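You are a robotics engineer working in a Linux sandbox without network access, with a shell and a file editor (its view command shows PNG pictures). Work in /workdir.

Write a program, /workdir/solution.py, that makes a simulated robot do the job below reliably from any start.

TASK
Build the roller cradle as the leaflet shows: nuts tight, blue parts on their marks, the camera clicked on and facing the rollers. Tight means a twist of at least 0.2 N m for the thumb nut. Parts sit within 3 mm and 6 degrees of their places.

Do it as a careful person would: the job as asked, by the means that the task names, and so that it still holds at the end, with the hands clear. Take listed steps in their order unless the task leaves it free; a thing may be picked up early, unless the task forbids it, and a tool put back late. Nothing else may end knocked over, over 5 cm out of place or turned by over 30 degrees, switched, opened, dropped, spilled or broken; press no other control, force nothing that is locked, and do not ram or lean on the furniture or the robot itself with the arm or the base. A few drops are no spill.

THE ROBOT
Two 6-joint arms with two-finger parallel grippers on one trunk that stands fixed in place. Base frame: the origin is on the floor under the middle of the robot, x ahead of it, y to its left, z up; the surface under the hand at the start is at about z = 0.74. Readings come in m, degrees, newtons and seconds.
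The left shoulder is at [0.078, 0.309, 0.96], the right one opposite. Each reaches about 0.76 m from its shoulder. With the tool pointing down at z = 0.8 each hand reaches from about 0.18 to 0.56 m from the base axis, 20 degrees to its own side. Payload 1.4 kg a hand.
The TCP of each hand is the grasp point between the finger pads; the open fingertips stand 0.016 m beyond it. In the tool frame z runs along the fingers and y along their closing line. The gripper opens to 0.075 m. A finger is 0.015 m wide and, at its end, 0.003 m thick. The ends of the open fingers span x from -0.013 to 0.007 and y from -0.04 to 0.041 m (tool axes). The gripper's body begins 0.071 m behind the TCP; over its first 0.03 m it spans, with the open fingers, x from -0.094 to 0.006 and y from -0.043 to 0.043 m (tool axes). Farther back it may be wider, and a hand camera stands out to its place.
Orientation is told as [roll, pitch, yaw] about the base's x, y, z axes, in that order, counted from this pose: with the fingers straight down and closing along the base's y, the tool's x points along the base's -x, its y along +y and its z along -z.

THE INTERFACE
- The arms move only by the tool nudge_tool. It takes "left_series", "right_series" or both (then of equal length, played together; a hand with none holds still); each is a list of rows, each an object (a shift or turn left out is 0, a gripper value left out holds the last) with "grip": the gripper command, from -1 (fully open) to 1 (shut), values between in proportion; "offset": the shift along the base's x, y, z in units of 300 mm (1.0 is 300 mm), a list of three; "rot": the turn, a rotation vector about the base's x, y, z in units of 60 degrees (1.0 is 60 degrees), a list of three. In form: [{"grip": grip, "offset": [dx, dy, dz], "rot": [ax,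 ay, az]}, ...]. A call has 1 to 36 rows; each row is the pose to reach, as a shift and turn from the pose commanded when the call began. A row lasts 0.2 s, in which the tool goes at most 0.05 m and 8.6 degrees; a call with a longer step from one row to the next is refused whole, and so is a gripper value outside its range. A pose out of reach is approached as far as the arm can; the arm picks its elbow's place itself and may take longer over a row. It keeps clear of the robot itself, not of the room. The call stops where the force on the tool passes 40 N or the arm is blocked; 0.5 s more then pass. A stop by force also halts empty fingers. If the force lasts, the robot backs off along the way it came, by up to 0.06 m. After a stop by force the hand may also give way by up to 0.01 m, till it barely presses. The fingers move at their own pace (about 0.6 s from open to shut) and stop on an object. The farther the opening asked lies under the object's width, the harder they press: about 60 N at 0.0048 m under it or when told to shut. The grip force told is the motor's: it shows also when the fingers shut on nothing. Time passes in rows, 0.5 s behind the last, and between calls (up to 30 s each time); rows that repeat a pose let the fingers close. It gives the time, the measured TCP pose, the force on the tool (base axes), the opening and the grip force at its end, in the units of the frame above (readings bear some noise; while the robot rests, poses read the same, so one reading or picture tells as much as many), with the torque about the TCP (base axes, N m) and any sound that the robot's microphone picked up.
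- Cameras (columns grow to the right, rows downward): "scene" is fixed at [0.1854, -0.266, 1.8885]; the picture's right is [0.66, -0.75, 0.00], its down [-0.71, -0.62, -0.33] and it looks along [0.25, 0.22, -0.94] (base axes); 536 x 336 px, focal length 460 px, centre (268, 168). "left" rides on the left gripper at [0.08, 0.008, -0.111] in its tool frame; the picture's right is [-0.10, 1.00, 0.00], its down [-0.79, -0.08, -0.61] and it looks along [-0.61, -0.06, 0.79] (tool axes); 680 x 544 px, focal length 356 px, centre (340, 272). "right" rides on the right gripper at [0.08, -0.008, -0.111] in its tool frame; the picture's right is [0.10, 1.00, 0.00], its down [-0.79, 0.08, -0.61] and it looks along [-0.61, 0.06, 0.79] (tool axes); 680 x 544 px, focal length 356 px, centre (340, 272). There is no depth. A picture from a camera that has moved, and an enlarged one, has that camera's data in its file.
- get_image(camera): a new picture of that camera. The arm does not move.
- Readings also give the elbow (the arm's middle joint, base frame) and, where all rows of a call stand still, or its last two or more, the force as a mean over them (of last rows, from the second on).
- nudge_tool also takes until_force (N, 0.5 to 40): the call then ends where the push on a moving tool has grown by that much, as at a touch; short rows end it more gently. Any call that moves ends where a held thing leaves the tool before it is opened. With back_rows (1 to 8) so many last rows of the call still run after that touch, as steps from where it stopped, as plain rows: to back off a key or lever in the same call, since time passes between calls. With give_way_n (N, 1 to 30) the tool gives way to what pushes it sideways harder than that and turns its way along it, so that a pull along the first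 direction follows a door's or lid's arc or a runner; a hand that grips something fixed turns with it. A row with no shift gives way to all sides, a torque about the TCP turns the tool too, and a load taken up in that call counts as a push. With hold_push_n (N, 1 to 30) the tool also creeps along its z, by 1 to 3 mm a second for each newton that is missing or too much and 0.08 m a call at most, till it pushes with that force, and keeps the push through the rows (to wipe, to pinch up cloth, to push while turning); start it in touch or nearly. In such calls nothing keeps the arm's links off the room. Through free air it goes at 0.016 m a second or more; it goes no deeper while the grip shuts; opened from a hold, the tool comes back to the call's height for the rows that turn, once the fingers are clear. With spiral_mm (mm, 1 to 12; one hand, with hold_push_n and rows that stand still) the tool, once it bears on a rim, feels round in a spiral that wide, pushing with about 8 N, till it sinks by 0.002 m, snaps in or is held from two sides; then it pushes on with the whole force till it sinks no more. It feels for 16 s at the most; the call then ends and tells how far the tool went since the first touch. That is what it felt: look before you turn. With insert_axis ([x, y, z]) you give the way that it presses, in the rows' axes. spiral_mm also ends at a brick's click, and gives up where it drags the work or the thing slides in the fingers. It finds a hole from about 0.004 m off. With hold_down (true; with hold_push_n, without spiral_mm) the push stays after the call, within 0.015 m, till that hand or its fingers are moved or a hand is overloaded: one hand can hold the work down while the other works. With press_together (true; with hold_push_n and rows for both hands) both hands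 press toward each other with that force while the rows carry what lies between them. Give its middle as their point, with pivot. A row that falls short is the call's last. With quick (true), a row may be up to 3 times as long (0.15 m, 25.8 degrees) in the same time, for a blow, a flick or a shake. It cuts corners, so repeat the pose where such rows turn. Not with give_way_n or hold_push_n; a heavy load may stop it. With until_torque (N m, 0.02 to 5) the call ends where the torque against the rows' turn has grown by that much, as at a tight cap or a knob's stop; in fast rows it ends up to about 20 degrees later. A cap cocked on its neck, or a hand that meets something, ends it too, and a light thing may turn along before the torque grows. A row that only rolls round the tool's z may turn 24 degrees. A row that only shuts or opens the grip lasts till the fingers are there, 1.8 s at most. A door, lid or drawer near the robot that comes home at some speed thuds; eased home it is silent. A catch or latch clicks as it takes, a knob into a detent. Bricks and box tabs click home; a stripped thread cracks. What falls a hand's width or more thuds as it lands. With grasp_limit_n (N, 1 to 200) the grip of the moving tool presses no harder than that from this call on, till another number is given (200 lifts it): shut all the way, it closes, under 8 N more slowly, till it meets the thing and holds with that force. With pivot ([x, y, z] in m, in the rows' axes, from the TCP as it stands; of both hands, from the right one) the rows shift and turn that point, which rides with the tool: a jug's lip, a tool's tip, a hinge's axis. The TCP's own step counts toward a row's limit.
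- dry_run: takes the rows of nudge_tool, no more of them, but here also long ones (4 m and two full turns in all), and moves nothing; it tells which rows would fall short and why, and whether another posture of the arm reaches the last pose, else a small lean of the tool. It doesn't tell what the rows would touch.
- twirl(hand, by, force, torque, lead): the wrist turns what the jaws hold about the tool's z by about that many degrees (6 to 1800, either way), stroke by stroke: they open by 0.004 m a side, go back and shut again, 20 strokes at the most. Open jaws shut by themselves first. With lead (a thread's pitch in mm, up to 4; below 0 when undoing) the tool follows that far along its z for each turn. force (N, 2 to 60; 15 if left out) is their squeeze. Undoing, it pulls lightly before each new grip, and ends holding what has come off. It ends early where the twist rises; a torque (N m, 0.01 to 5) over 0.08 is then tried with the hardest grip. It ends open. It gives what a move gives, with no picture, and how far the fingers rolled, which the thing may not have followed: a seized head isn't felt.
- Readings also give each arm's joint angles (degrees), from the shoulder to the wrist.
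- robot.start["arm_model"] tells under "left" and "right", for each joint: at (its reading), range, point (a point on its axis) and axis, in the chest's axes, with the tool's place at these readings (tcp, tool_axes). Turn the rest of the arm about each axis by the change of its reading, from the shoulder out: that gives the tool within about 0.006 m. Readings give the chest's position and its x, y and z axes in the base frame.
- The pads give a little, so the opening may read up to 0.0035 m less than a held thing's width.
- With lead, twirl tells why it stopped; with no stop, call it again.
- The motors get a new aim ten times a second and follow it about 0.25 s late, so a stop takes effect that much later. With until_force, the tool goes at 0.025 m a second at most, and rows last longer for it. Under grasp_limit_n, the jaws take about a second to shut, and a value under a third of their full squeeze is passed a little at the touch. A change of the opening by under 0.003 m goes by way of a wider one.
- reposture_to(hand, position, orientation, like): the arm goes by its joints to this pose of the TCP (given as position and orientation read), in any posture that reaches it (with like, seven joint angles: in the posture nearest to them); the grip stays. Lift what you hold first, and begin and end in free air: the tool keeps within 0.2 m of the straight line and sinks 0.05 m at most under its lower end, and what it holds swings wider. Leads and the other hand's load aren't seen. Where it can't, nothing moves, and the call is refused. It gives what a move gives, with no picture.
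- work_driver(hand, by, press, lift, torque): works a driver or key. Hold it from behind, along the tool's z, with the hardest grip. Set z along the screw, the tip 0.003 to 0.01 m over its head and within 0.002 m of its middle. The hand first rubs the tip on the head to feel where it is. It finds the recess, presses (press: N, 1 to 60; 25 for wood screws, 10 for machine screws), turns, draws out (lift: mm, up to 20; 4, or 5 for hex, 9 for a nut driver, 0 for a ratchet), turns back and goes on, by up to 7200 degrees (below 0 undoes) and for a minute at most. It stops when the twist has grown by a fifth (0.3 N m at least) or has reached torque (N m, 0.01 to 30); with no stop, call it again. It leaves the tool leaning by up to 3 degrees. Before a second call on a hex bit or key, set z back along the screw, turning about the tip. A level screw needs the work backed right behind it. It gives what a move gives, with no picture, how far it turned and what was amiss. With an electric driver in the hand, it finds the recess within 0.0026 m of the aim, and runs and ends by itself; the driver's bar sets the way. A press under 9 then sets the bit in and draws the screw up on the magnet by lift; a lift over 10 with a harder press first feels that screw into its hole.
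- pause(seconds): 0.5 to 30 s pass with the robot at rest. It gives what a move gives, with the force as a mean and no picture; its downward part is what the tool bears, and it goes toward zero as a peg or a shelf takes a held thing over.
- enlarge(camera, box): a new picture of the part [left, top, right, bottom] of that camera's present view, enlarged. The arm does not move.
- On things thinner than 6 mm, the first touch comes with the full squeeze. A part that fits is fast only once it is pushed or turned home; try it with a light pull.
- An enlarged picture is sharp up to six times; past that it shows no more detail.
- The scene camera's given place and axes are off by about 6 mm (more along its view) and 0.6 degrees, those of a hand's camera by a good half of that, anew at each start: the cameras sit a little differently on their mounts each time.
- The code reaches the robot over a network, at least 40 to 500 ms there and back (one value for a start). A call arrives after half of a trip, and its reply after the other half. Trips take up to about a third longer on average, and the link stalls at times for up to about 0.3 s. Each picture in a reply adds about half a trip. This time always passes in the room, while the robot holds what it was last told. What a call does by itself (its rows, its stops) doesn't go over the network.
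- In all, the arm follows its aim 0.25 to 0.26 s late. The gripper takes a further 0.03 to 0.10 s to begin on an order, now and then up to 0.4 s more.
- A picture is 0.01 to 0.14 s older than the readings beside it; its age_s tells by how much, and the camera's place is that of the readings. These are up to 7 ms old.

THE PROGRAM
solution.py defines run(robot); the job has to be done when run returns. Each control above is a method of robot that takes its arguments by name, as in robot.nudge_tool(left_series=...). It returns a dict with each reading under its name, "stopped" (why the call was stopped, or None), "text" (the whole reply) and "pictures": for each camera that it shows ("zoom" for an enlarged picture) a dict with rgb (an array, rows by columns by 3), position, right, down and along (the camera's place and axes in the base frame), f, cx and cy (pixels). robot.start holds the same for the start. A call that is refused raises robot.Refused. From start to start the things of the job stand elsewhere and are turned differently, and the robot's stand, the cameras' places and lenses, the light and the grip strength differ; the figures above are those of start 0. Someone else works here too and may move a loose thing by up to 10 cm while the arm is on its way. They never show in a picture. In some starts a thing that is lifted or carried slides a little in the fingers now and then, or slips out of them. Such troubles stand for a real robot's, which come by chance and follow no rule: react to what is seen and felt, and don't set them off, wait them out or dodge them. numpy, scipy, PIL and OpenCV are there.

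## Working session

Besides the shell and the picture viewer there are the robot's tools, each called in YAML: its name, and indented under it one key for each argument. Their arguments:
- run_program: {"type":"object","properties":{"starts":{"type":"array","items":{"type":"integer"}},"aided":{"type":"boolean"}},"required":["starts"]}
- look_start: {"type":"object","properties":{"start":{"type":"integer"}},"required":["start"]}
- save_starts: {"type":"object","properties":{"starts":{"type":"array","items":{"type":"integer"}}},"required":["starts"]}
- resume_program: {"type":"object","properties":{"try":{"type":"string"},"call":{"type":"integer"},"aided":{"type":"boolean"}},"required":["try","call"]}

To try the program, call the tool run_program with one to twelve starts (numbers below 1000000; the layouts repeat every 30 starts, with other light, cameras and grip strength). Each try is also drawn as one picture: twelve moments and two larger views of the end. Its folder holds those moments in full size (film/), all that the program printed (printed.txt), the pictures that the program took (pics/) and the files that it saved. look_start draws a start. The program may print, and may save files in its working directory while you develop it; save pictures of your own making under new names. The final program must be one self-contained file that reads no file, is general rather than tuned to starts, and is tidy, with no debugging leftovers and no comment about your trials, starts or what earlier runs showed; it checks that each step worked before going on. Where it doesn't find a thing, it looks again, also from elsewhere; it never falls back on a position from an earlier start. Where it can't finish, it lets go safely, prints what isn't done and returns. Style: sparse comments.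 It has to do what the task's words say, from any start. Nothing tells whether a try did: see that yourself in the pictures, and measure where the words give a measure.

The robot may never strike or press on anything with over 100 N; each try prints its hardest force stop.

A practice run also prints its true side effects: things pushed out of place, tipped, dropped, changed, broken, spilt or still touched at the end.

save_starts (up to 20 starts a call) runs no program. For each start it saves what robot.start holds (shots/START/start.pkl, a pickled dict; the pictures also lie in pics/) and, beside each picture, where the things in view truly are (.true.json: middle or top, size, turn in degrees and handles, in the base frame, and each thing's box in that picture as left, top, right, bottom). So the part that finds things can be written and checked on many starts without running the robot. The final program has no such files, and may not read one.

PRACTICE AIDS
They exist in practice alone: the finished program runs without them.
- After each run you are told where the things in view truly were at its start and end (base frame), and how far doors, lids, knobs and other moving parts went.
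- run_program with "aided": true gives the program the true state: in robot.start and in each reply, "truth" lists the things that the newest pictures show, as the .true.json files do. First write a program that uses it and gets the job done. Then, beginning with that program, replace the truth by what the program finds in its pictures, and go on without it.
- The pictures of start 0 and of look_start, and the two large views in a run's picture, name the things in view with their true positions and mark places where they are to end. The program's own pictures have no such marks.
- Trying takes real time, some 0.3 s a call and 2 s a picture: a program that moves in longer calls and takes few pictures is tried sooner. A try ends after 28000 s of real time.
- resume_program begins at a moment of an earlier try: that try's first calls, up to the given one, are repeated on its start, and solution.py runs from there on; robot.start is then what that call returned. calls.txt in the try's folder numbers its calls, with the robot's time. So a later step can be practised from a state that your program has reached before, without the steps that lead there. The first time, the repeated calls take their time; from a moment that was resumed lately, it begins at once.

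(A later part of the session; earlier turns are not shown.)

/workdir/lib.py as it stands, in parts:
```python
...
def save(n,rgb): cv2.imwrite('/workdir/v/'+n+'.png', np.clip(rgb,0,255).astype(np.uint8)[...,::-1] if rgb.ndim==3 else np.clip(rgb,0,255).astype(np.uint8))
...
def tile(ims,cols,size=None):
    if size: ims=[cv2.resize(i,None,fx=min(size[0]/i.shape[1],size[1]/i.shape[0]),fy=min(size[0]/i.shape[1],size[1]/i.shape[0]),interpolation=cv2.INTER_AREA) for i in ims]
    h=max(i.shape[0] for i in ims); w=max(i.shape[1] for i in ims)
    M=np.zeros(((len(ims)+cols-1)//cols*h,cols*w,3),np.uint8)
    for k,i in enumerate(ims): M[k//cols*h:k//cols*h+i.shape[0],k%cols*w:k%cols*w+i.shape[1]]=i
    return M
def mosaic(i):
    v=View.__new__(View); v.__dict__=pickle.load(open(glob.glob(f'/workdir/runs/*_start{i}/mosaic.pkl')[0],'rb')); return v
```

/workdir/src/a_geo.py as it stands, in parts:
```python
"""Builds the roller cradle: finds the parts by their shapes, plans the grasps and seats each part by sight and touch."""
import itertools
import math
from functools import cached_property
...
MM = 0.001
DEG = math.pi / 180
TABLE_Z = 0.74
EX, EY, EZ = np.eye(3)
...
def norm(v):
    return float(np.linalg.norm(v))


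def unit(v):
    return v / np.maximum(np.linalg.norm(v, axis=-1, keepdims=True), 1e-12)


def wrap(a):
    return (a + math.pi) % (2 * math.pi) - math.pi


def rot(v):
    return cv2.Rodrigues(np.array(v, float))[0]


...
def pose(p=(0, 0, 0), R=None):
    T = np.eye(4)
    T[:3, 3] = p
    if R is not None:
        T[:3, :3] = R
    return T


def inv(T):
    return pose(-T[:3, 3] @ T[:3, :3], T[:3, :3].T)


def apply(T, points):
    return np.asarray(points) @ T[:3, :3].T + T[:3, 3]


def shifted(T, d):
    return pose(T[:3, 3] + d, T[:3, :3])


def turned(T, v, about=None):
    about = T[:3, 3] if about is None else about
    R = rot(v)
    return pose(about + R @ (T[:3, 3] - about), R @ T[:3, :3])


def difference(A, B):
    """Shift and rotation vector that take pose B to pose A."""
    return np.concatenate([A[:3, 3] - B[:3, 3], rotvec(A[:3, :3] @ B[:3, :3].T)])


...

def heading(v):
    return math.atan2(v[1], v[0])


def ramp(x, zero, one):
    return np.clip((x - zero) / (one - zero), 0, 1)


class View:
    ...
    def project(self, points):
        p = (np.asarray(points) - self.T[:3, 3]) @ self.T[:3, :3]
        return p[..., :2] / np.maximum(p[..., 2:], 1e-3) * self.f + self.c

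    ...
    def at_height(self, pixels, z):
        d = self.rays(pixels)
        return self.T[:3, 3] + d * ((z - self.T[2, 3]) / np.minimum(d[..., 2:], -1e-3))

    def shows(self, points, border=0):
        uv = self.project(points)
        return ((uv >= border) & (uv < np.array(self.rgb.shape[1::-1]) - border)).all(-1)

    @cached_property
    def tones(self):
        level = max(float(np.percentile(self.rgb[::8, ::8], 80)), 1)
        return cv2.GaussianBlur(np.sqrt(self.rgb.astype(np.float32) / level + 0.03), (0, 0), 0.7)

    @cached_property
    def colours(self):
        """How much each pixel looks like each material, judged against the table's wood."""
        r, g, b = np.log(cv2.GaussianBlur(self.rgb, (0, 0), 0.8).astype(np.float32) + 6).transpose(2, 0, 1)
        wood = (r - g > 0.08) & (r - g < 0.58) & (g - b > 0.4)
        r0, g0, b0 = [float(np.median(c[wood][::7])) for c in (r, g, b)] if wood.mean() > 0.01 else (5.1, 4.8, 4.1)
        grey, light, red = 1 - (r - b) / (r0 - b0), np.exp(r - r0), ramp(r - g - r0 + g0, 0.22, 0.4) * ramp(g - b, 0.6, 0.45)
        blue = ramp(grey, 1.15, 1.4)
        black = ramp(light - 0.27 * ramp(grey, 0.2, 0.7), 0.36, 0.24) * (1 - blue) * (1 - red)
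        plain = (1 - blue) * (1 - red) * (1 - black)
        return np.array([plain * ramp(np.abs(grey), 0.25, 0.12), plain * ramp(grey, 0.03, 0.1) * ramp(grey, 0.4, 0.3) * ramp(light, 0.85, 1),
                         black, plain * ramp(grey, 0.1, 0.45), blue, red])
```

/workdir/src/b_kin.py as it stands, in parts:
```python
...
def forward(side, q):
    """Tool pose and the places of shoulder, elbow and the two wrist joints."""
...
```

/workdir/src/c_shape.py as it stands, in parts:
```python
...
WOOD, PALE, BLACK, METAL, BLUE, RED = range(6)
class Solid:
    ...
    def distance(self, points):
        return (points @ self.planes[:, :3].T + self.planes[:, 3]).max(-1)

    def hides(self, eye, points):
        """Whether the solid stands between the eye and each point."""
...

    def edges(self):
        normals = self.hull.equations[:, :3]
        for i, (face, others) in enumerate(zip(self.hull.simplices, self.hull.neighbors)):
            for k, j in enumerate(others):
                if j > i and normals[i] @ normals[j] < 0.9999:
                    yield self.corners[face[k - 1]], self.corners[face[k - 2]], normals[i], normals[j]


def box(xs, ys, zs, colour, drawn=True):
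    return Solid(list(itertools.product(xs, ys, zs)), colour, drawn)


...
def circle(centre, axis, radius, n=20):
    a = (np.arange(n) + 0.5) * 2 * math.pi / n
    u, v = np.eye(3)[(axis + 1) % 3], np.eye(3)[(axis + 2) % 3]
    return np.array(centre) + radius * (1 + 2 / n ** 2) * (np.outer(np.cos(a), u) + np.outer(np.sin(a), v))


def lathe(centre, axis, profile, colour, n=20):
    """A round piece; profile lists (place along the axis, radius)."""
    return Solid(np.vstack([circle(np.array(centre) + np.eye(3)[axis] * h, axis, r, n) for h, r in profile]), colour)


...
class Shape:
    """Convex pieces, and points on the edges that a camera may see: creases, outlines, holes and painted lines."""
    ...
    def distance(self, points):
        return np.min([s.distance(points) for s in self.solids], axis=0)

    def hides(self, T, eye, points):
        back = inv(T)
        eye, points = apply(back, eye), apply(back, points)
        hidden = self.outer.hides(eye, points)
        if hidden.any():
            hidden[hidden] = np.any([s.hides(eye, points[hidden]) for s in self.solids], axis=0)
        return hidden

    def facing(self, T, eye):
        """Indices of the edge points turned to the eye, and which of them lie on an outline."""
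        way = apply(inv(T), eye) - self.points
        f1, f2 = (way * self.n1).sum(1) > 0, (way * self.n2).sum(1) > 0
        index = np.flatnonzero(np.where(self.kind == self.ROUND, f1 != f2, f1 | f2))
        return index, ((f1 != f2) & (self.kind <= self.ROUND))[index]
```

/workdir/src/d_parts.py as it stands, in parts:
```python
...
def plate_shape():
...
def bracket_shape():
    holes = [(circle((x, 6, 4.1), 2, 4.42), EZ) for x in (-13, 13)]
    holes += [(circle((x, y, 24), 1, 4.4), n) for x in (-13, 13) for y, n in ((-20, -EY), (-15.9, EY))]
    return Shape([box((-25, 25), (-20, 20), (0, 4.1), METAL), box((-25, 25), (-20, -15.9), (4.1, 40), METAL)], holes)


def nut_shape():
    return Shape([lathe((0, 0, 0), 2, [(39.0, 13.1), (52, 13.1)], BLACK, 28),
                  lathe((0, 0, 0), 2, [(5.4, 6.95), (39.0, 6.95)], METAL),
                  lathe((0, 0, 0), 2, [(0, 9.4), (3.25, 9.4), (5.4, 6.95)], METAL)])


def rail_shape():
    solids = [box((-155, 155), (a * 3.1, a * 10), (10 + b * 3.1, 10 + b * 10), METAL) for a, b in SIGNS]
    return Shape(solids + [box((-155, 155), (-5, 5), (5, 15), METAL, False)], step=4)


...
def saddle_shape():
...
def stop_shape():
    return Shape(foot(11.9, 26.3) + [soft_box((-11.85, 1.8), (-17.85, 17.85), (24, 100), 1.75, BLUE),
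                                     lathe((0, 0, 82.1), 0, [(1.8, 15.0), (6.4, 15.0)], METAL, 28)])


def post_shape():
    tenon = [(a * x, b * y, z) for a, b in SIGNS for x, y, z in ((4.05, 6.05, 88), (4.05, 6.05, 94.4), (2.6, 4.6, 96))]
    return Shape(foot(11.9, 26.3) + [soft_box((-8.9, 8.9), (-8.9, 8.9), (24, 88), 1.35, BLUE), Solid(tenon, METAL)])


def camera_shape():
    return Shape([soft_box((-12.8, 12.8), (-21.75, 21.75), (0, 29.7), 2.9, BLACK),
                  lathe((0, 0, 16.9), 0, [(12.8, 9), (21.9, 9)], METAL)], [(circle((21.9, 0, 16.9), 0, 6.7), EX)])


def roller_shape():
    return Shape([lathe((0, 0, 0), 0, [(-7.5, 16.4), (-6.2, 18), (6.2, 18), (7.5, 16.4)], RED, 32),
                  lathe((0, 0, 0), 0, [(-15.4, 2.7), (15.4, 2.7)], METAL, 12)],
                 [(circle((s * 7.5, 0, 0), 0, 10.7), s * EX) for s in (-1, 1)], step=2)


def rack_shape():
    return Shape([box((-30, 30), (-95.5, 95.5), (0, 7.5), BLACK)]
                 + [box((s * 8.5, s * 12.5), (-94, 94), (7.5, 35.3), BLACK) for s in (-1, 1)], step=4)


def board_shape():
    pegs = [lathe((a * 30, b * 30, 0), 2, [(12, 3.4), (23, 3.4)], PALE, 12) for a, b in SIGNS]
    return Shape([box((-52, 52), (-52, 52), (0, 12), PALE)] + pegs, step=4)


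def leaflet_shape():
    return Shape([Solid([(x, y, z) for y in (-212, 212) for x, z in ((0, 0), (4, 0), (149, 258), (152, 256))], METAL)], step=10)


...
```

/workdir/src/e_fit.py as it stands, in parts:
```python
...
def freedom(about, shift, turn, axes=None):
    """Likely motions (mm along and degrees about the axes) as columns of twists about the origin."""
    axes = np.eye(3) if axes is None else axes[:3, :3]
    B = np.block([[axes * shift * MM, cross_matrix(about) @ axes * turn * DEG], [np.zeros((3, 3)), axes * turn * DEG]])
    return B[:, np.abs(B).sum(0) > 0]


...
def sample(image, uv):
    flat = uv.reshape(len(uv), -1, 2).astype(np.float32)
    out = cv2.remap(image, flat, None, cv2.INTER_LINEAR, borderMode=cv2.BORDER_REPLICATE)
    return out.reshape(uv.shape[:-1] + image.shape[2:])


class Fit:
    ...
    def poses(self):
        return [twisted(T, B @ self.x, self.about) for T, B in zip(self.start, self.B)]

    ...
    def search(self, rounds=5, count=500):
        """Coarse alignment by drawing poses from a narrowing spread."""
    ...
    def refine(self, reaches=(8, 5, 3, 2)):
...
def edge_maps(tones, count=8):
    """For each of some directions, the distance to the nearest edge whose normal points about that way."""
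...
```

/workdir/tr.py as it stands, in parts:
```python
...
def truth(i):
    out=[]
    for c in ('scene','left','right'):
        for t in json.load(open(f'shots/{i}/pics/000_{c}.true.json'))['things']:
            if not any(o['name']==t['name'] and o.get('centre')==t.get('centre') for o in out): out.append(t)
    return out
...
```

View /workdir/v/a.png

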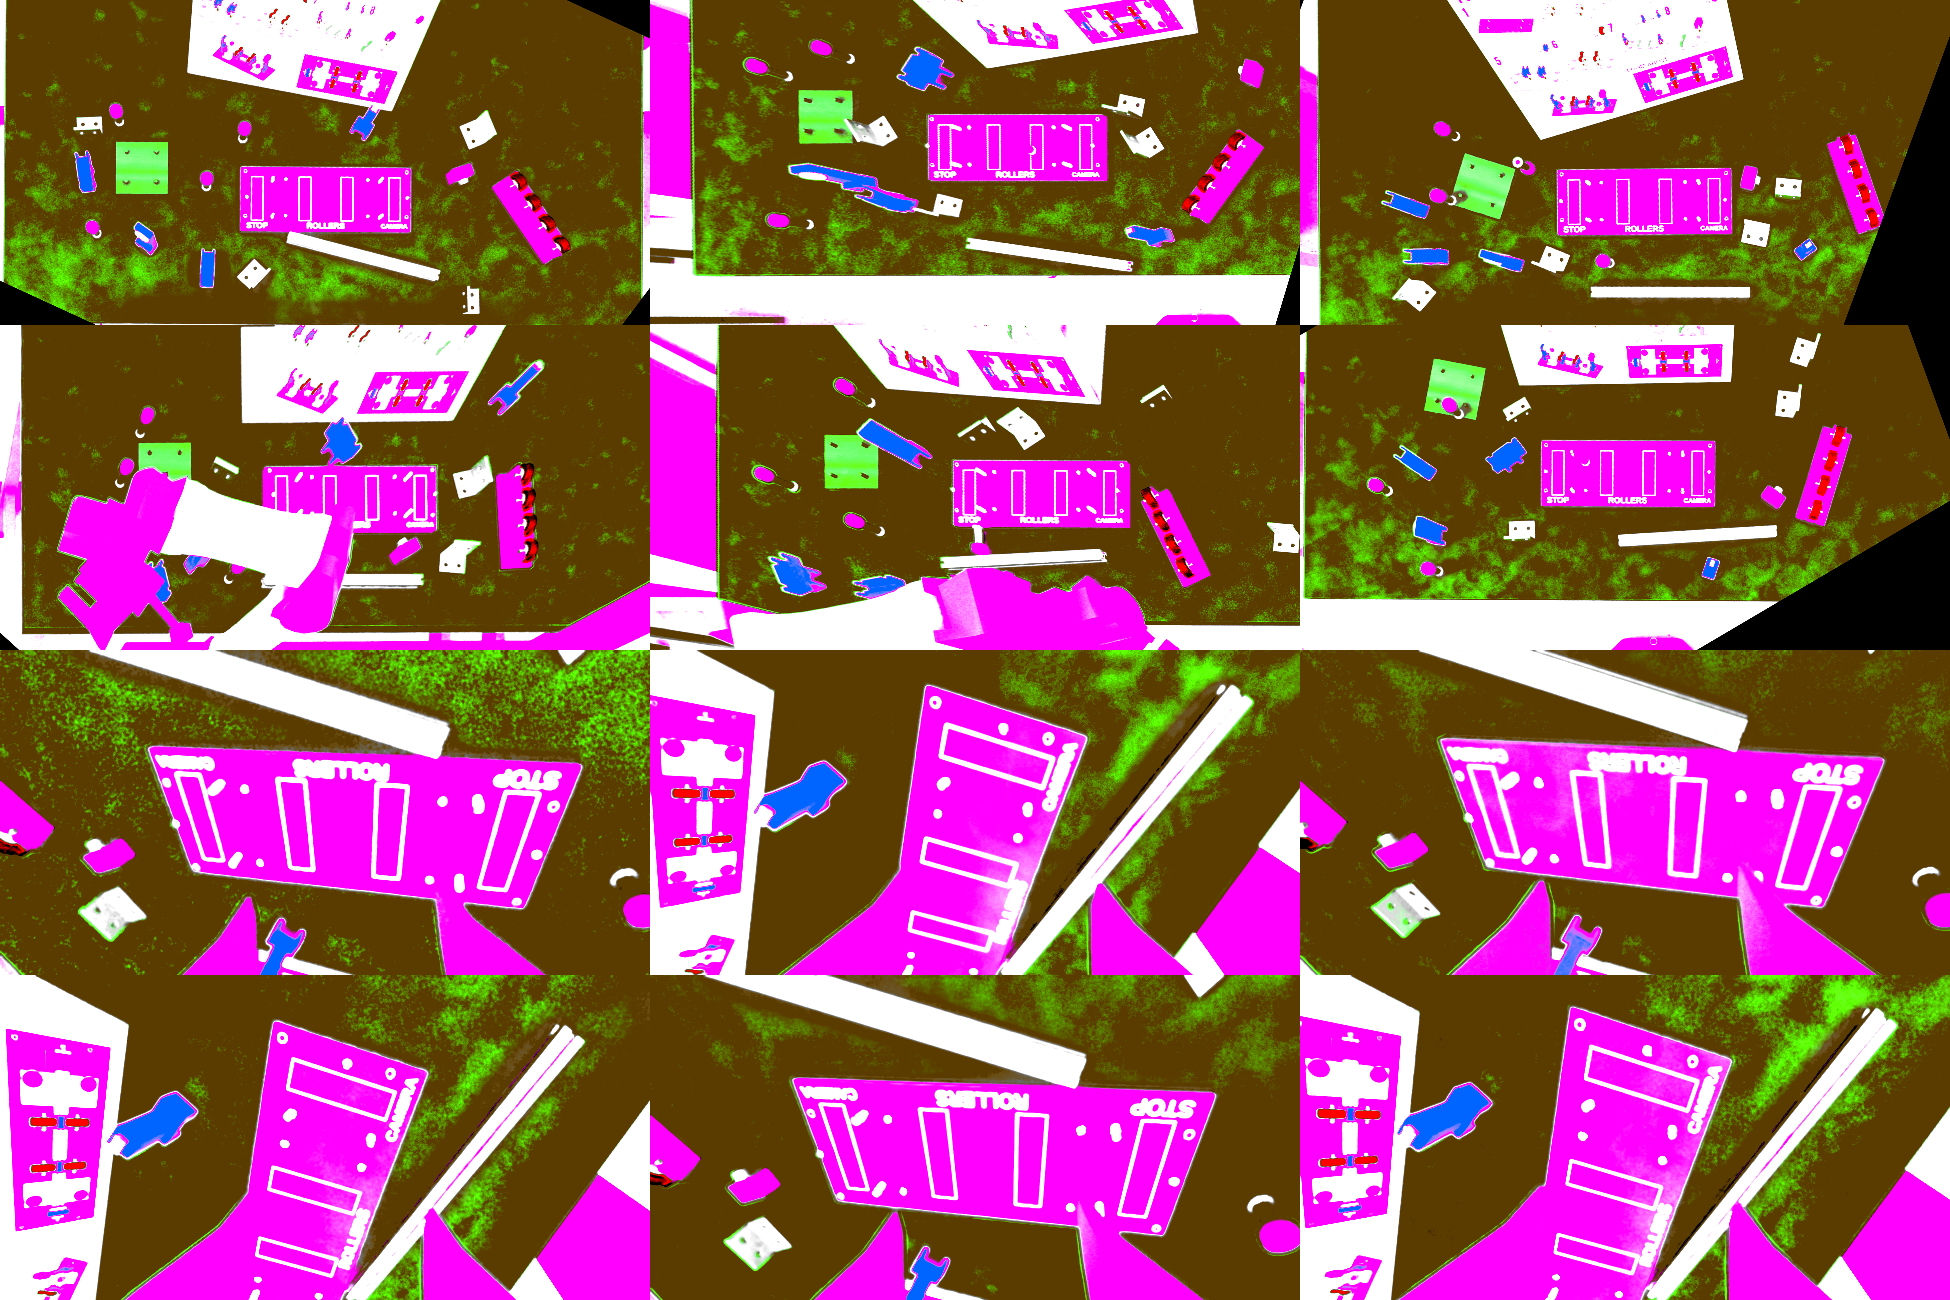

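```bash
cd /workdir && python - <<'E'
s=open('src/a_geo.py').read()
a=s.index("        grey, light, red =")
s=s[:a]+'''        grey, light = 1 - (r - b) / (r0 - b0), np.exp(r - r0)
        red, blue = ramp(r - g - r0 + g0, 0.25, 0.42), ramp(grey, 1.15, 1.4)
        black = ramp(light - 0.3 * ramp(grey, 0.2, 0.7), 0.36, 0.24) * (1 - blue) * (1 - red)
        plain = (1 - blue) * (1 - red) * (1 - black)
        pale = plain * ramp(grey, 0.09, 0.17) * ramp(grey, 0.45, 0.35) * ramp(light, 0.7, 0.9)
        return np.dstack([plain * ramp(np.abs(grey), 0.22, 0.12), pale, black, plain * ramp(grey, 0.2, 0.5), blue, red])

    def cut(self, point, reach, size):
        """A square view of `size` pixels that reaches so far to each side of the point."""
        half = int(min(reach * self.f / max((point - self.T[:3, 3]) @ self.T[:3, 2], 0.05), 700)) + 2
        corner = np.round(self.project(point)).astype(int) - half
        columns, rows = (np.clip(c + np.arange(2 * half), 0, n - 1) for c, n in zip(corner, self.rgb.shape[1::-1]))
        part = copy.copy(self)
        for name in ('rgb', 'tones', 'colours'):
            layers = getattr(self, name)[rows][:, columns]
            setattr(part, name, np.dstack([cv2.resize(layers[..., k:k + 3], (size, size), interpolation=cv2.INTER_AREA)
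                                           for k in range(0, layers.shape[2], 3)]))
        part.f, part.c = self.f * size / (2 * half), (self.c - corner + 0.5) * size / (2 * half) - 0.5
        return part
'''
s=s.replace('import itertools\n','import copy\nimport itertools\n')
s=s.replace('''def heading(v):''','''def standing(x, y, z, yaw):
    return pose((x, y, z), rot(EZ * yaw))


def heading(v):''')
open('src/a_geo.py','w').write(s)
s=open('src/c_shape.py').read()
s=s.replace('''    def edges(self):''','''    def skin(self, step):
        """Points about `step` apart on the surface, and their normals."""
        points, normals = [], []
        for face, plane in zip(self.hull.simplices, self.hull.equations):
            a, b, c = self.corners[face]
            n = int(1.5 * max(norm(a - b), norm(b - c), norm(c - a)) / step) + 1
            i, j = np.nonzero(np.tri(n)[::-1])
            points.append(a + np.outer((i + 1 / 3) / n, b - a) + np.outer((j + 1 / 3) / n, c - a))
            normals.append(np.tile(plane[:3], (len(i), 1)))
        points, normals = np.vstack(points), np.vstack(normals)
        order = np.argsort((((points / step) % 1 - 0.5) ** 2).sum(1))
        keep = order[np.unique(np.hstack([points // step, np.round(normals * 0.7)])[order], axis=0, return_index=True)[1]]
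        return points[keep], normals[keep]

    def edges(self):''')
s+='''
    @cached_property
    def skin(self):
        """Points just off the surface, with normals and materials."""
        pieces = [s.skin(math.sqrt(self.outer.hull.area / 150)) for s in self.solids]
        points, normals = (np.vstack(c) for c in zip(*pieces))
        colours = np.repeat([s.colour for s in self.solids], [len(p) for p, _ in pieces])
        points = points + 0.2 * MM * normals
        keep = self.distance(points) > 0
        return points[keep], normals[keep], colours[keep]

    def skin_in_sight(self, T, eye):
        points, normals, colours = self.skin
        i = np.flatnonzero((unit(apply(inv(T), eye) - points) * normals).sum(1) > 0.25)
        i = i[~self.hides(T, eye, apply(T, points[i]))]
        return points[i], colours[i]
'''
open('src/c_shape.py','w').write(s)
E
cat > src/g_things.py <<'E'


# ---------------------------------------------------------------- the kinds of things and the leaflet's plan

PAD = np.array([-2, 0, 8]) * MM
OPEN = 75 * MM
DOWN = np.diag([-1.0, 1, -1])


class Kind:
    """pinches: (middle of the pads, closing axis, width, cost); the shape repeats `turns` times about `axis`."""

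    def __init__(self, name, shape, count=1, turns=1, axis=EZ, pinches=()):
        self.name, self.shape, self.count, self.pinches = name, shape, count, pinches
        self.colour = shape.solids[0].colour
        self.twins = np.array([pose(R=rot(axis * 2 * math.pi * k / turns)) for k in range(turns)])
        self.looks = {}

    @cached_property
    def rests(self):
        """Poses in which it lies still on a level floor, the upright one first."""
        solids, corners, hull = self.shape.solids, self.shape.corners, self.shape.outer.hull
        middle = np.average([s.centre for s in solids], 0, [s.hull.volume for s in solids])
        found = []
        for down in [-EZ] + list(hull.equations[:, :3]) * bool(self.pinches):
            axis = np.cross(down, -EZ)
            R = rot((unit(axis) if norm(axis) > 1e-6 else EX) * math.acos(np.clip(-down[2], -1, 1)))
            tipped = unit(circle(-EZ, 2, 0.12)) @ R
            steady = ((corners - middle) @ tipped.T).max(0).min() > ((corners - middle) @ down).max() - 0.1 * MM
            if not found or steady and all((self.twins[:, :3, :3] @ down @ -T[2, :3]).max() < 0.93 for T in found):
                found.append(pose(np.append(-(R @ self.shape.centre)[:2], (corners @ down).max()), R))
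        return found

    @cached_property
    def grasps(self):
        """Tool poses in the thing's frame, with their widths and costs."""
        found = []
        for middle, axis, width, cost in self.pinches:
            round_about = len(self.twins) > 4 and norm(self.twins[1][:3, :3] @ axis - axis) < 1e-6
            for y in (axis, -axis):
                z = -EZ if abs(y[2]) < 0.5 else EX
                for lean in range(-40, 61, 10) if round_about else range(-180, 180, 5):
                    R = rot(y * -lean * DEG) @ np.array([np.cross(y, z), y, z]).T
                    found.append((pose(np.array(middle) * MM - R @ PAD, R), width * MM, cost))
        found = [g for g in found if self.shape.distance(apply(g[0], finger_points(g[1]))).min() > -0.4 * MM]
        return [np.array(c) for c in zip(*found)]

    def nearest_twin(self, T, like):
        twins = T @ self.twins
        return twins[np.argmax((twins[:, :3, :3] * like[:3, :3]).sum((1, 2)))]

    def look(self, way):
        """Edges and skin that are seen from about this direction of the thing's frame."""
        key = tuple(np.round(unit(way) * 5).astype(int))
        if key not in self.looks:
            shape, eye = self.shape, self.shape.centre + unit(way) * 8 * self.shape.radius
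            i, outline = shape.facing(np.eye(4), eye)
            weight = shape.length[i] * np.where(outline | (shape.kind[i] == Shape.HOLE), 1, 0.3)
            i = i[np.searchsorted(np.cumsum(weight), (np.arange(140) + 0.5) / 140 * weight.sum())]
            i = i[~shape.hides(np.eye(4), eye, shape.points[i] + unit(shape.n1[i] + shape.n2[i]) * 0.1 * MM)]
            self.looks[key] = (shape.points[i], shape.tangents[i], *shape.skin_in_sight(np.eye(4), eye))
        return self.looks[key]


def cloud(solids, step):
    return np.vstack([np.vstack([s.corners, s.skin(step * MM)[0]]) for s in solids])


FINGERTIP = cloud(FINGERS[1].solids[:1], 4)


def finger_points(gap, points=FINGERTIP):
    return np.vstack([(points + EY * gap / 2) * (1, s, 1) for s in (-1, 1)])


PLATE = Kind('plate', plate_shape(), turns=2)
LEAFLET = Kind('leaflet', leaflet_shape())
BOARD = Kind('board', board_shape(), turns=4)
RACK = Kind('rack', rack_shape(), turns=2)
BRACKET = Kind('bracket', bracket_shape(), 4, pinches=[
    ((0, -17.95, 27), EY, 4.1, 0), ((0, -17.95, 24), EX, 50, 0.6)])
NUT = Kind('thumb nut', nut_shape(), 4, 24, pinches=[((0, 0, 45), EY, 26.2, 0), ((0, 0, 24), EY, 13.9, 2)])
RAIL = Kind('rail', rail_shape(), 1, 2, pinches=[((x, 0, 12), EY, 20, abs(x) / 40) for x in range(-40, 41, 20)])
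SADDLE = Kind('saddle', saddle_shape(), 2, 2, pinches=[((0, 0, 38), EX, 25, 0), ((0, 0, 11), EY, 36, 2)])
ROLLER = Kind('roller', roller_shape(), 4, 24, EX, [((0, 0, 16.5), EX, 15, 0.3), ((0, 0, 4), EY, 36, 0)])
STOP = Kind('end stop', stop_shape(), pinches=[
    ((-5, 0, 78), EY, 35.7, 0), ((-2.7, 0, 83), EX, 18.2, 0), ((-5, 0, 50), EY, 35.7, 0.5), ((-5, 0, 45), EX, 13.6, 1)])
POST = Kind('camera post', post_shape(), 1, 2, pinches=[
    ((0, 0, z), axis, 17.8, (72 - z) / 50) for axis in (EX, EY) for z in (72, 48)])
CAMERA = Kind('camera', camera_shape(), pinches=[((0, 0, 16), EY, 43.5, 0), ((4.5, 0, 16), EX, 34.7, 0.6)])
PARTS = [RAIL, SADDLE, STOP, POST, ROLLER, CAMERA, NUT, BRACKET]
SLOTS = [pose((0, y * MM, 30.3 * MM)) for y in (-75, -25, 25, 75)]


class Thing:
    """doubt: how far (mm) it may be from T; level: it lies plainly on its floor; built: it is in its place."""

    def __init__(self, kind, T, doubt=7.0, score=1.0):
        self.kind, self.shape, self.T, self.doubt, self.score = kind, kind.shape, T, doubt, score
        self.level, self.built = True, False

    @property
    def centre(self):
        return apply(self.T, self.shape.centre)

    @property
    def body(self):
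        return self.shape, self.T
E
cat > src/h_find.py <<'E'


# ---------------------------------------------------------------- finding things

CELL = 2.5 * MM
GRID = np.stack(np.meshgrid(np.arange(0.1, 1.0, CELL), np.arange(-0.8, 0.8, CELL), TABLE_Z, indexing='ij'), -1)[:, :, 0]
FLAT = np.array([1, 1, 0])


def cell_of(points):
    index = np.clip(np.round((np.asarray(points)[..., :2] - GRID[0, 0, :2]) / CELL), 0, np.array(GRID.shape[:2]) - 1).astype(int)
    return index[..., 0], index[..., 1]


def loose_freedom(shape, T, doubt, level=True):
    turn = min(doubt * MM / shape.radius / DEG, 12)
    upright = (0.3, 0.2) if level else (min(doubt, 5), min(turn, 6))
    return freedom(apply(T, shape.centre), np.array([doubt, doubt, upright[0]]), np.array([upright[1], upright[1], turn]))


def colour_match(view, shape, T, blockers):
    """How well the picture has the thing's materials, and how much of the thing is in sight."""
    points, colours = shape.skin_in_sight(T, view.T[:3, 3])
    points = apply(T, points)
    seen = view.shows(points)
    for other, place in blockers:
        seen[seen] = ~other.hides(place, view.T[:3, 3], points[seen])
    if seen.sum() < 5:
        return 0.0, 0.0
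    found = likeness(sample(view.colours[..., :3], view.project(points[seen])), sample(view.colours[..., 3:], view.project(points[seen])))
    match = found[np.arange(seen.sum()), colours[seen]]
    main = colours[seen] == shape.solids[0].colour
    return float(min(match.mean(), match[main].mean() if main.any() else 1)), float(seen.mean())


def likeness(*layers):
    """Bare metal mirrors the table and the plate."""
    colours = np.concatenate(layers, -1)
    colours[..., METAL] = np.maximum(colours[..., METAL], 0.75 * (1 - colours[..., BLUE] - colours[..., RED]) - 0.3 * colours[..., BLACK])
    return colours


class World:
    """What is known of the table and the things on it."""

    def __init__(self):
        self.things = []
        self.bare = np.zeros(GRID.shape[:2], np.uint8)
        self.table = np.ones(GRID.shape[:2], np.uint8)

    def all(self, kind):
        return [t for t in self.things if t.kind is kind]

    def lacking(self, kinds):
        return [k for k in kinds if len(self.all(k)) < k.count]

    def bodies(self, *but):
        return [t.body for t in self.things if t not in but]

    def floor(self, point):
        under = np.array([point[0], point[1], TABLE_Z + 6 * MM])
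        raised = any(t.shape.solids[0].distance(apply(inv(t.T), under)) < 0 for t in self.all(PLATE) + self.all(BOARD))
        return PLATE_TOP if raised else TABLE_Z

    def note_table(self, view):
        wood = (sample(view.colours[..., WOOD], view.project(GRID)) > 0.5) & view.shows(GRID)
        self.bare |= cv2.morphologyEx(wood.astype(np.uint8), cv2.MORPH_OPEN, np.ones((3, 3)))
        _, labels, stats, _ = cv2.connectedComponentsWithStats(cv2.morphologyEx(self.bare, cv2.MORPH_OPEN, np.ones((15, 15))))
        wide = (stats[:, cv2.CC_STAT_AREA] > 0.1 * stats[1:, cv2.CC_STAT_AREA].max(initial=0))[labels] & (labels > 0)
        if wide.any():
            self.table = cv2.fillConvexPoly(np.zeros_like(self.bare), cv2.convexHull(cv2.findNonZero(wide.astype(np.uint8))), 1)


class Finder:
    """Searches one picture for things that the world still lacks."""
    SIZE, SLIDE = 120, 22
    GOOD, FAIR = 0.72, 0.55

    def __init__(self, world, view, robot):
        self.world, self.view, self.robot = world, view, robot
        self.unexplained = np.ones(view.rgb.shape[:2], np.float32)
        world.note_table(view)
        for body in robot + world.bodies():
            self.explain(*body)

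    def explain(self, shape, T):
        for solid in shape.solids:
            corners = apply(T, solid.corners + 2 * MM * np.sign(solid.corners - solid.centre))
            if ((corners - self.view.T[:3, 3]) @ self.view.T[:3, 2]).min() > 0.005:
                cv2.fillConvexPoly(self.unexplained, cv2.convexHull(self.view.project(corners).astype(np.int32)), 0)

    def blobs(self, colour, size, height):
        """How much each place of the table stands out as an unexplained patch of this material."""
        grid = GRID + EZ * height
        patch = sample(self.view.colours[..., colour] * self.unexplained, self.view.project(grid)) * self.view.shows(grid)
        inner, outer = (cv2.blur(patch, (int(k * size / CELL) | 1,) * 2) for k in (1, 5))
        return cv2.blur(inner - outer, (5, 5)) * cv2.erode(self.world.table, np.ones((5, 5)))

    def guesses(self, kind, rests, seed, yaws=None):
        """The likeliest poses near the seed, by sliding each look of the thing over the picture."""
        reach = max(kind.shape.radius, 0.035) * 2.1
        view = self.view.cut(seed, reach, self.SIZE)
        maps = np.concatenate([1 / (1 + (edge_maps(view.tones) / 1.5) ** 2), likeness(view.colours).transpose(2, 0, 1)])
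        maps = np.pad(maps, [(0, 0)] + [(self.SLIDE, self.SLIDE)] * 2)
        windows = np.lib.stride_tricks.sliding_window_view(maps, (2 * self.SLIDE + 1,) * 2, (1, 2))
        pixel, floor, found = view.project(seed), self.world.floor(seed), []

        def vote(layers, uv):
            u, v = np.clip(np.round(uv), 0, self.SIZE - 1).astype(int).T
            return windows[layers, v, u].mean(0)

        for rest in rests:
            height = floor + apply(rest, kind.shape.centre)[2]
            place = view.at_height(pixel, height)
            repeats = (kind.twins[:, :3, :3] @ rest[2, :3] @ rest[2, :3] > 0.999).sum()
            for yaw in np.arange(0, 360 / repeats - 1, 10 if reach < 0.15 else 6) * DEG if yaws is None else yaws:
                T = standing(*place[:2], floor, yaw) @ rest
                points, tangents, skin, colours = kind.look((view.T[:3, 3] - place) @ T[:3, :3])
                uv = view.project(apply(T, points))
                along = view.project(apply(T, points + tangents * MM)) - uv
                layers = np.round(np.arctan2(along[:, 0], -along[:, 1]) / math.pi * 8).astype(int) % 8
                score = vote(layers, uv) * vote(8 + colours, view.project(apply(T, skin)))
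                v, u = np.unravel_index(score.argmax(), score.shape)
                middle = view.at_height(pixel + (u - self.SLIDE, v - self.SLIDE), height)
                found.append((float(score[v, u]), shifted(T, middle - place), rest, yaw))
        return sorted(found, key=lambda f: -f[0])

    def judge(self, kind, T):
        view, shape = self.view, kind.shape
        middle, low = apply(T, shape.centre), apply(T, shape.corners)[:, 2].min()
        if kind.pinches:
            T = shifted(T, view.at_height(view.project(middle), middle[2] - low + self.world.floor(middle)) - middle)
        blockers = self.robot + [t.body for t in self.world.things if t.kind not in (PLATE, BOARD)]
        fit = Fit(view, [(shape, T)], [(loose_freedom(shape, T, 0.07 * shape.radius / MM), [0])], blockers).search(3, 200)
        T = fit.refine((5, 3, 2, 2)).poses()[0]
        match, share = colour_match(view, shape, T, blockers)
        inside = apply(T, shape.skin[0])
        if share < 0.55 or any((s.distance(apply(inv(P), inside)) < -2 * MM).mean() > 0.1 for s, P in self.world.bodies()):
            match = 0
        return Thing(kind, T, score=fit.support[0] * ramp(match, 0.3, 0.75))

    def best_near(self, kinds, seed, toppled):
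        found = [(f, kind) for kind in kinds for f in self.guesses(kind, kind.rests[1:] if toppled else kind.rests[:1], seed)]
        found.sort(key=lambda f: -f[0][0])
        tried, things = [], []
        for (score, T, rest, yaw), kind in found:
            if len(tried) == 4 or score < max(0.25, 0.75 * found[0][0][0]):
                break
            if not any(rest is r and abs(wrap(yaw - y)) < 25 * DEG for r, y in tried):
                tried.append((rest, yaw))
                T = self.guesses(kind, [rest], apply(T, kind.shape.centre), yaw + np.arange(-3, 4) * 3 * DEG)[0][1]
                things.append(self.judge(kind, T))
        return things

    def take(self, kinds, seed, least):
        things = self.best_near(kinds, seed, False)
        if max((t.score for t in things), default=0) < 0.85:
            for thing in self.best_near(kinds, seed, True):
                thing.score -= 0.05
                things.append(thing)
        best = max(things, key=lambda t: t.score, default=None)
        if best and best.score > least:
            self.world.things.append(best)
            self.explain(*best.body)
            return best

    def find(self, kinds, size, height=0.025, least=FAIR, patience=5):
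        spent = np.ones(GRID.shape[:2], np.float32)
        while patience and self.world.lacking(kinds):
            blobs = self.blobs(kinds[0].colour, size, height) * spent
            i, j = np.unravel_index(blobs.argmax(), blobs.shape)
            if blobs[i, j] < 0.15:
                break
            if not self.take(self.world.lacking(kinds), GRID[i, j] + EZ * height, least):
                cv2.circle(spent, (int(j), int(i)), int(max(size, 0.025) / CELL), 0, -1)
                patience -= 1

    def find_furniture(self):
        self.find([PLATE], 0.11, 0.012)
        self.find([LEAFLET], 0.2, 0.11, 0.45)
        self.find([BOARD], 0.08, 0.012, 0.4, 2)

    def find_parts(self, least=FAIR):
        world = self.world
        if world.lacking([RACK]):
            self.find([RACK], 0.05, least=0.4)
            for rack in world.all(RACK):
                for slot in SLOTS[len(world.all(ROLLER)):]:
                    world.things.append(Thing(ROLLER, rack.T @ slot))
                    self.explain(*world.things[-1].body)
        self.find([SADDLE, STOP, POST], 0.025, 0.04, least)
        self.find([ROLLER], 0.015, 0.015, least)
        self.find([RAIL], 0.02, 0.02, least, 8)
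        self.find([CAMERA, NUT], 0.022, 0.03, least, 6)
        self.find([BRACKET], 0.025, 0.02, least, 8)
        for plate in world.all(PLATE):
            for x, y in itertools.product(range(-140, 141, 40), (-40, 0, 40)):
                seed = apply(plate.T, np.array([x, y, 26]) * MM)
                if world.lacking([NUT]) and self.view.shows(seed):
                    things = [t for t in self.best_near([NUT], seed, False) if t.score > least]
                    world.things += things[:1]
E
cat > src/i_body.py <<'E'


# ---------------------------------------------------------------- the robot's body

HAND = Shape(PALM.solids + [lathe((-44, 0, 0), 2, [(-205, 30), (-110, 30)], BLACK, 8),
                            box((68, 101), (-23, 23), (-137, -105), BLACK), box((-16, 68), (-10, 10), (-128, -117), BLACK)], step=50)
LINK = Shape([lathe((0, 0, 0), 2, [(-45, 50), (300, 50)], BLACK, 8)], step=100)
KNUCKLE = Shape([box((-100, 45), (-50, 50), (-120, 35), BLACK)], step=100)


def finger_bodies(T, gap):
    return [(FINGERS[s], T @ pose(EY * s * gap / 2)) for s in (-1, 1)]


def arm_bodies(side, q, gap):
    T, joints = forward(side, q)
    pitches = q[1], q[1] + q[2] - FORE_BEND, q[1:4].sum()
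    links = [pose(p, rot(EZ * q[0]) @ rot(EY * a)) for p, a in zip(joints[[0, 1, 3]], pitches)]
    return list(zip((LINK, LINK, KNUCKLE), links)) + [(HAND, T)] + finger_bodies(T, gap)
E
cat >> lib.py <<'E'
def overlay(v,things,sc=1,text=True):
    im=cv2.resize(v.rgb,None,fx=sc,fy=sc,interpolation=cv2.INTER_AREA).copy()
    for t in things:
        i,_=t.shape.facing(t.T,v.T[:3,3]); p=apply(t.T,t.shape.points[i]+unit(t.shape.n1[i]+t.shape.n2[i])*1e-4); p=p[~t.shape.hides(t.T,v.T[:3,3],p)&v.shows(p,2)]
        u=((v.project(p)+.5)*sc).astype(int); im[u[:,1],u[:,0]]=(0,255,0)
        if text and len(u): cv2.putText(im,'%s %.2f'%(t.kind.name[:9],t.score),tuple(u.max(0).tolist()),0,.4,(0,255,255))
    return im
NAMES={'cradle bracket':BRACKET,'cradle rail':RAIL,'roller saddle':SADDLE,'roller':ROLLER,'end stop':STOP,'camera post':POST,'thumb nut':NUT,'camera':CAMERA}
def compare(w,i):
    from tr import truth
    out=[]
    for t in truth(i%30):
        k=NAMES[t['name']]; c=[x for x in w.all(k) if norm(x.centre-t['centre'])<.03]
        if not c: out.append('MISS %s %s'%(k.name,t['centre'])); continue
        x=min(c,key=lambda x:norm(x.centre-t['centre'])); R=standing(0,0,0,t['yaw']*DEG+(k is CAMERA)*math.pi); a=norm(difference(k.nearest_twin(x.T,R),R)[3:])/DEG
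        if a>12 and t['tilt']<20: out.append('YAW %s %d'%(k.name,a))
    return out
E
cat > t12.py <<'E'
from lib import *
ims=[]
for i in [int(a) for a in sys.argv[1:]] or (7,37,67,1,4,10,16,20,21,24,27,29):
    v=mosaic(i); w=World(); t=time.time()
    rb=sum([arm_bodies(h,np.array([s*75,-8,100,85,0,s*30])*DEG,.075) for h,s in (('left',1),('right',-1))],[])
    f=Finder(w,v,rb); f.find_furniture(); t1=time.time(); f.find_parts()
    print(i,'%.1f %.1f'%(t1-t,time.time()-t1),' '.join('%s%d%s'%(x.kind.name.split()[-1][:2],x.score*100,'' if x.T[2,2]>.9 else '!') for x in w.things if x.kind is not ROLLER),[k.name for k in w.lacking(PARTS+[PLATE,LEAFLET,BOARD,RACK])],compare(w,i))
    v.rgb=overlay(v,w.things); ims.append(v.rgb)
save('a',ims[0])
E
python t12.py; python -c "
from lib import *
for k in PARTS: print(k.name,[(-r[2,:3]).round(1).tolist() for r in k.rests],len(k.grasps[0]))"
```

```text
7 1.6 10.8 pl64 le73 bo70 ra48 po61 sa75! st83 sa76! ra72 ca75 nu65 nu67 nu63 nu70 br82 br78 br79 br82 [] ['MISS saddle [0.49, 0.477, 0.767]', 'YAW roller 179', 'YAW roller 179', 'YAW saddle 89', 'YAW roller 179', 'YAW roller 179']
37 1.4 4.4 pl95 le86 bo81 ra57 po89 sa69 sa65 st74 ra60 ca89 nu82 nu79 nu83 nu77 br77 br88 br91 br89 [] ['YAW roller 179', 'YAW roller 179', 'YAW roller 179', 'YAW roller 179']
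67 1.5 8.2 pl94 le88 bo75 ra53 po65 sa65 sa94 st89 ra73! ca83 nu78 nu76 nu89 nu77 br80 br93 br92 br92 [] ['YAW rail 179', 'YAW roller 178', 'YAW roller 178', 'YAW roller 178', 'YAW roller 178']
1 2.5 5.0 pl95 le88 bo68 ra59 sa88 po82 st69 sa57 ra95 ca94 nu86 nu86 nu83 br82 br66 br73 br75 nu75 [] ['YAW roller 179', 'YAW roller 179', 'YAW roller 179', 'YAW roller 179']
4 2.4 4.1 pl94 le89 bo84 ra59 sa89 sa87 st89 po78 ra86! ca85 nu88 nu84 nu89 nu63! br93 br86 br72 br94 [] ['YAW rail 89', 'YAW roller 179', 'YAW roller 179', 'YAW roller 179', 'YAW roller 179']
10 1.0 8.5 pl81 le79 ra45 sa84 ra59 ca92 nu68 br64 br81 ['saddle', 'end stop', 'camera post', 'thumb nut', 'bracket', 'board'] ['MISS bracket [0.559, 0.201, 0.76]', 'MISS bracket [0.432, 0.17, 0.76]', 'MISS rail [0.333, -0.031, 0.75]', 'YAW roller 179', 'YAW roller 179', 'MISS saddle [0.318, 0.345, 0.767]', 'YAW roller 179', 'YAW roller 179', 'MISS end stop [0.374, 0.258, 0.79]', 'MISS camera post [0.694, -0.355, 0.788]', 'MISS thumb nut [0.429, 0.422, 0.766]', 'MISS thumb nut [0.345, 0.19, 0.766]']
16 2.7 7.7 pl91 le85 bo67 ra61 po72 sa89 sa66 ra92 nu72 ca91 nu80 nu74 br90 br83 ['end stop', 'thumb nut', 'bracket'] ['MISS bracket [0.343, 0.342, 0.76]', 'MISS bracket [0.61, 0.046, 0.76]', 'YAW roller 179', 'YAW roller 179', 'YAW roller 179', 'YAW roller 179', 'MISS end stop [0.4, 0.265, 0.79]', 'MISS thumb nut [0.281, 0.239, 0.766]']
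20 1.8 5.8 pl94 le90 bo70 ra55 sa92 sa89 po83 st84 ra90 nu78 nu79 nu83 nu86 br93 br78 br82 br90 ['camera'] ['YAW roller 179', 'YAW roller 179', 'YAW roller 179', 'YAW roller 179']
21 1.9 7.6 pl94 le87 bo81 ra56 st80 sa67 po78 sa69 ra86 ca95 nu84 nu83 nu85 nu80 br92 br87 br83 br78 [] ['YAW roller 179', 'YAW roller 179', 'YAW roller 179', 'YAW roller 179']
24 4.5 13.4 pl96 le83 bo57 ra41 st86 sa72 ra62! nu86 nu86 nu72 br71 br83 br56! ['saddle', 'camera post', 'camera', 'thumb nut', 'bracket'] ['MISS bracket [0.623, -0.029, 0.76]', 'MISS bracket [0.69, -0.379, 0.76]', 'MISS rail [0.368, -0.119, 0.75]', 'YAW roller 179', 'YAW roller 179', 'MISS saddle [0.302, 0.132, 0.767]', 'YAW roller 179', 'YAW roller 179', 'MISS camera post [0.295, -0.11, 0.788]', 'MISS thumb nut [0.407, -0.031, 0.752]']
27 1.6 6.0 pl94 le90 bo67 ra68 st83 sa90 sa72! po73 ra87 ca89 nu85 nu79 br80 br85 br86 br87 nu75 nu74 [] ['YAW roller 179', 'YAW roller 179', 'YAW saddle 90', 'YAW roller 179', 'YAW roller 179', 'MISS thumb nut [0.665, 0.335, 0.778]']
29 1.4 5.7 pl95 le83 bo79 ra59 sa65 sa87 st82 ra70 ca80 nu76 nu83 nu80 nu71! br91 br84 br81 br81 ['camera post'] ['MISS rail [0.387, -0.121, 0.75]', 'YAW roller 179', 'YAW roller 179', 'YAW roller 179', 'YAW roller 179', 'MISS camera post [0.616, -0.177, 0.788]']
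rail [[-0.0, -0.0, -1.0], [-0.0, 1.0, -0.0], [-1.0, -0.0, -0.0], [-0.0, -0.0, 1.0]] 720
saddle [[-0.0, -0.0, -1.0], [-0.0, -0.8, -0.5], [1.0, -0.0, -0.0], [-0.0, -0.0, 1.0], [-0.0, 1.0, -0.0]] 226
end stop [[-0.0, -0.0, -1.0], [0.7, -0.7, 0.1], [0.7, 0.7, 0.1], [1.0, 0.0, 0.1], [-1.0, -0.0, -0.0], [-0.0, -1.0, -0.0], [-0.0, 1.0, -0.0], [-0.0, -0.0, 1.0]] 502
camera post [[-0.0, -0.0, -1.0], [0.7, 0.7, 0.1], [0.7, -0.7, 0.1], [1.0, -0.0, -0.0], [-0.0, -0.0, 1.0], [0.0, -1.0, 0.1]] 518
roller [[-0.0, -0.0, -1.0], [-0.9, -0.2, -0.4], [0.9, -0.5, -0.2], [-1.0, -0.0, -0.0], [1.0, -0.0, -0.0]] 166
camera [[-0.0, -0.0, -1.0], [0.9, 0.5, -0.2], [0.9, -0.5, -0.2], [-1.0, -0.0, -0.0], [-0.7, -0.0, 0.7], [-0.7, -0.0, -0.7], [-0.0, 1.0, -0.0], [-0.0, -0.0, 1.0], [0.6, -0.0, -0.8], [-0.0, -1.0, -0.0], [1.0, -0.0, -0.0]] 288
thumb nut [[-0.0, -0.0, -1.0], [-0.2, -1.0, -0.1], [-0.0, -0.0, 1.0]] 192
bracket [[-0.0, -0.0, -1.0], [-0.0, -1.0, -0.0], [-1.0, -0.0, -0.0], [1.0, -0.0, -0.0], [-0.0, 0.7, 0.7]] 256
```

```bash
cd /workdir && python - <<'E'
s=open('src/g_things.py').read()
s=s.replace('''the shape repeats `turns` times about `axis`."""''','''the shape repeats `turns` times about z, `rolls` about x."""''')
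s=s.replace('turns=1, axis=EZ, pinches','turns=1, rolls=1, pinches')
s=s.replace('''np.array([pose(R=rot(axis * 2 * math.pi * k / turns)) for k in range(turns)])''','''np.array([turned(standing(0, 0, 0, 2 * math.pi * i / turns), EX * 2 * math.pi * k / rolls, shape.centre)
                               for i in range(turns) for k in range(rolls)])''')
s=s.replace("rail_shape(), 1, 2, pinches=[","rail_shape(), 1, 2, 4, [").replace('4, 24, EX, [','4, 2, 24, [')
s=s.replace('''circle(-EZ, 2, 0.12)''','''circle(-EZ, 2, 0.1)''').replace(" - 0.1 * MM\n            if not found"," - 0.02 * MM\n            if not found")
open('src/g_things.py','w').write(s)
s=open('t12.py').read()
s=s.replace("    v.rgb=overlay(v,w.things); ims.append(v.rgb)\nsave('a',ims[0])","""    for x in w.things:
        if x.score<.72 and x.kind.pinches or x.T[2,2]<.9:
            c=v.cut(x.centre,x.shape.radius*1.4,240); c.rgb=cv2.GaussianBlur(c.rgb,(0,0),1); ims.append(overlay(c,[x],text=False)); cv2.putText(ims[-1],'%d %s %.2f'%(i,x.kind.name,x.score),(2,12),0,.45,(255,255,255))
save('a',tile(ims[:32],8))""")
open('t12.py','w').write(s)
E
python t12.py >/dev/null
```

```text
(no output)
```

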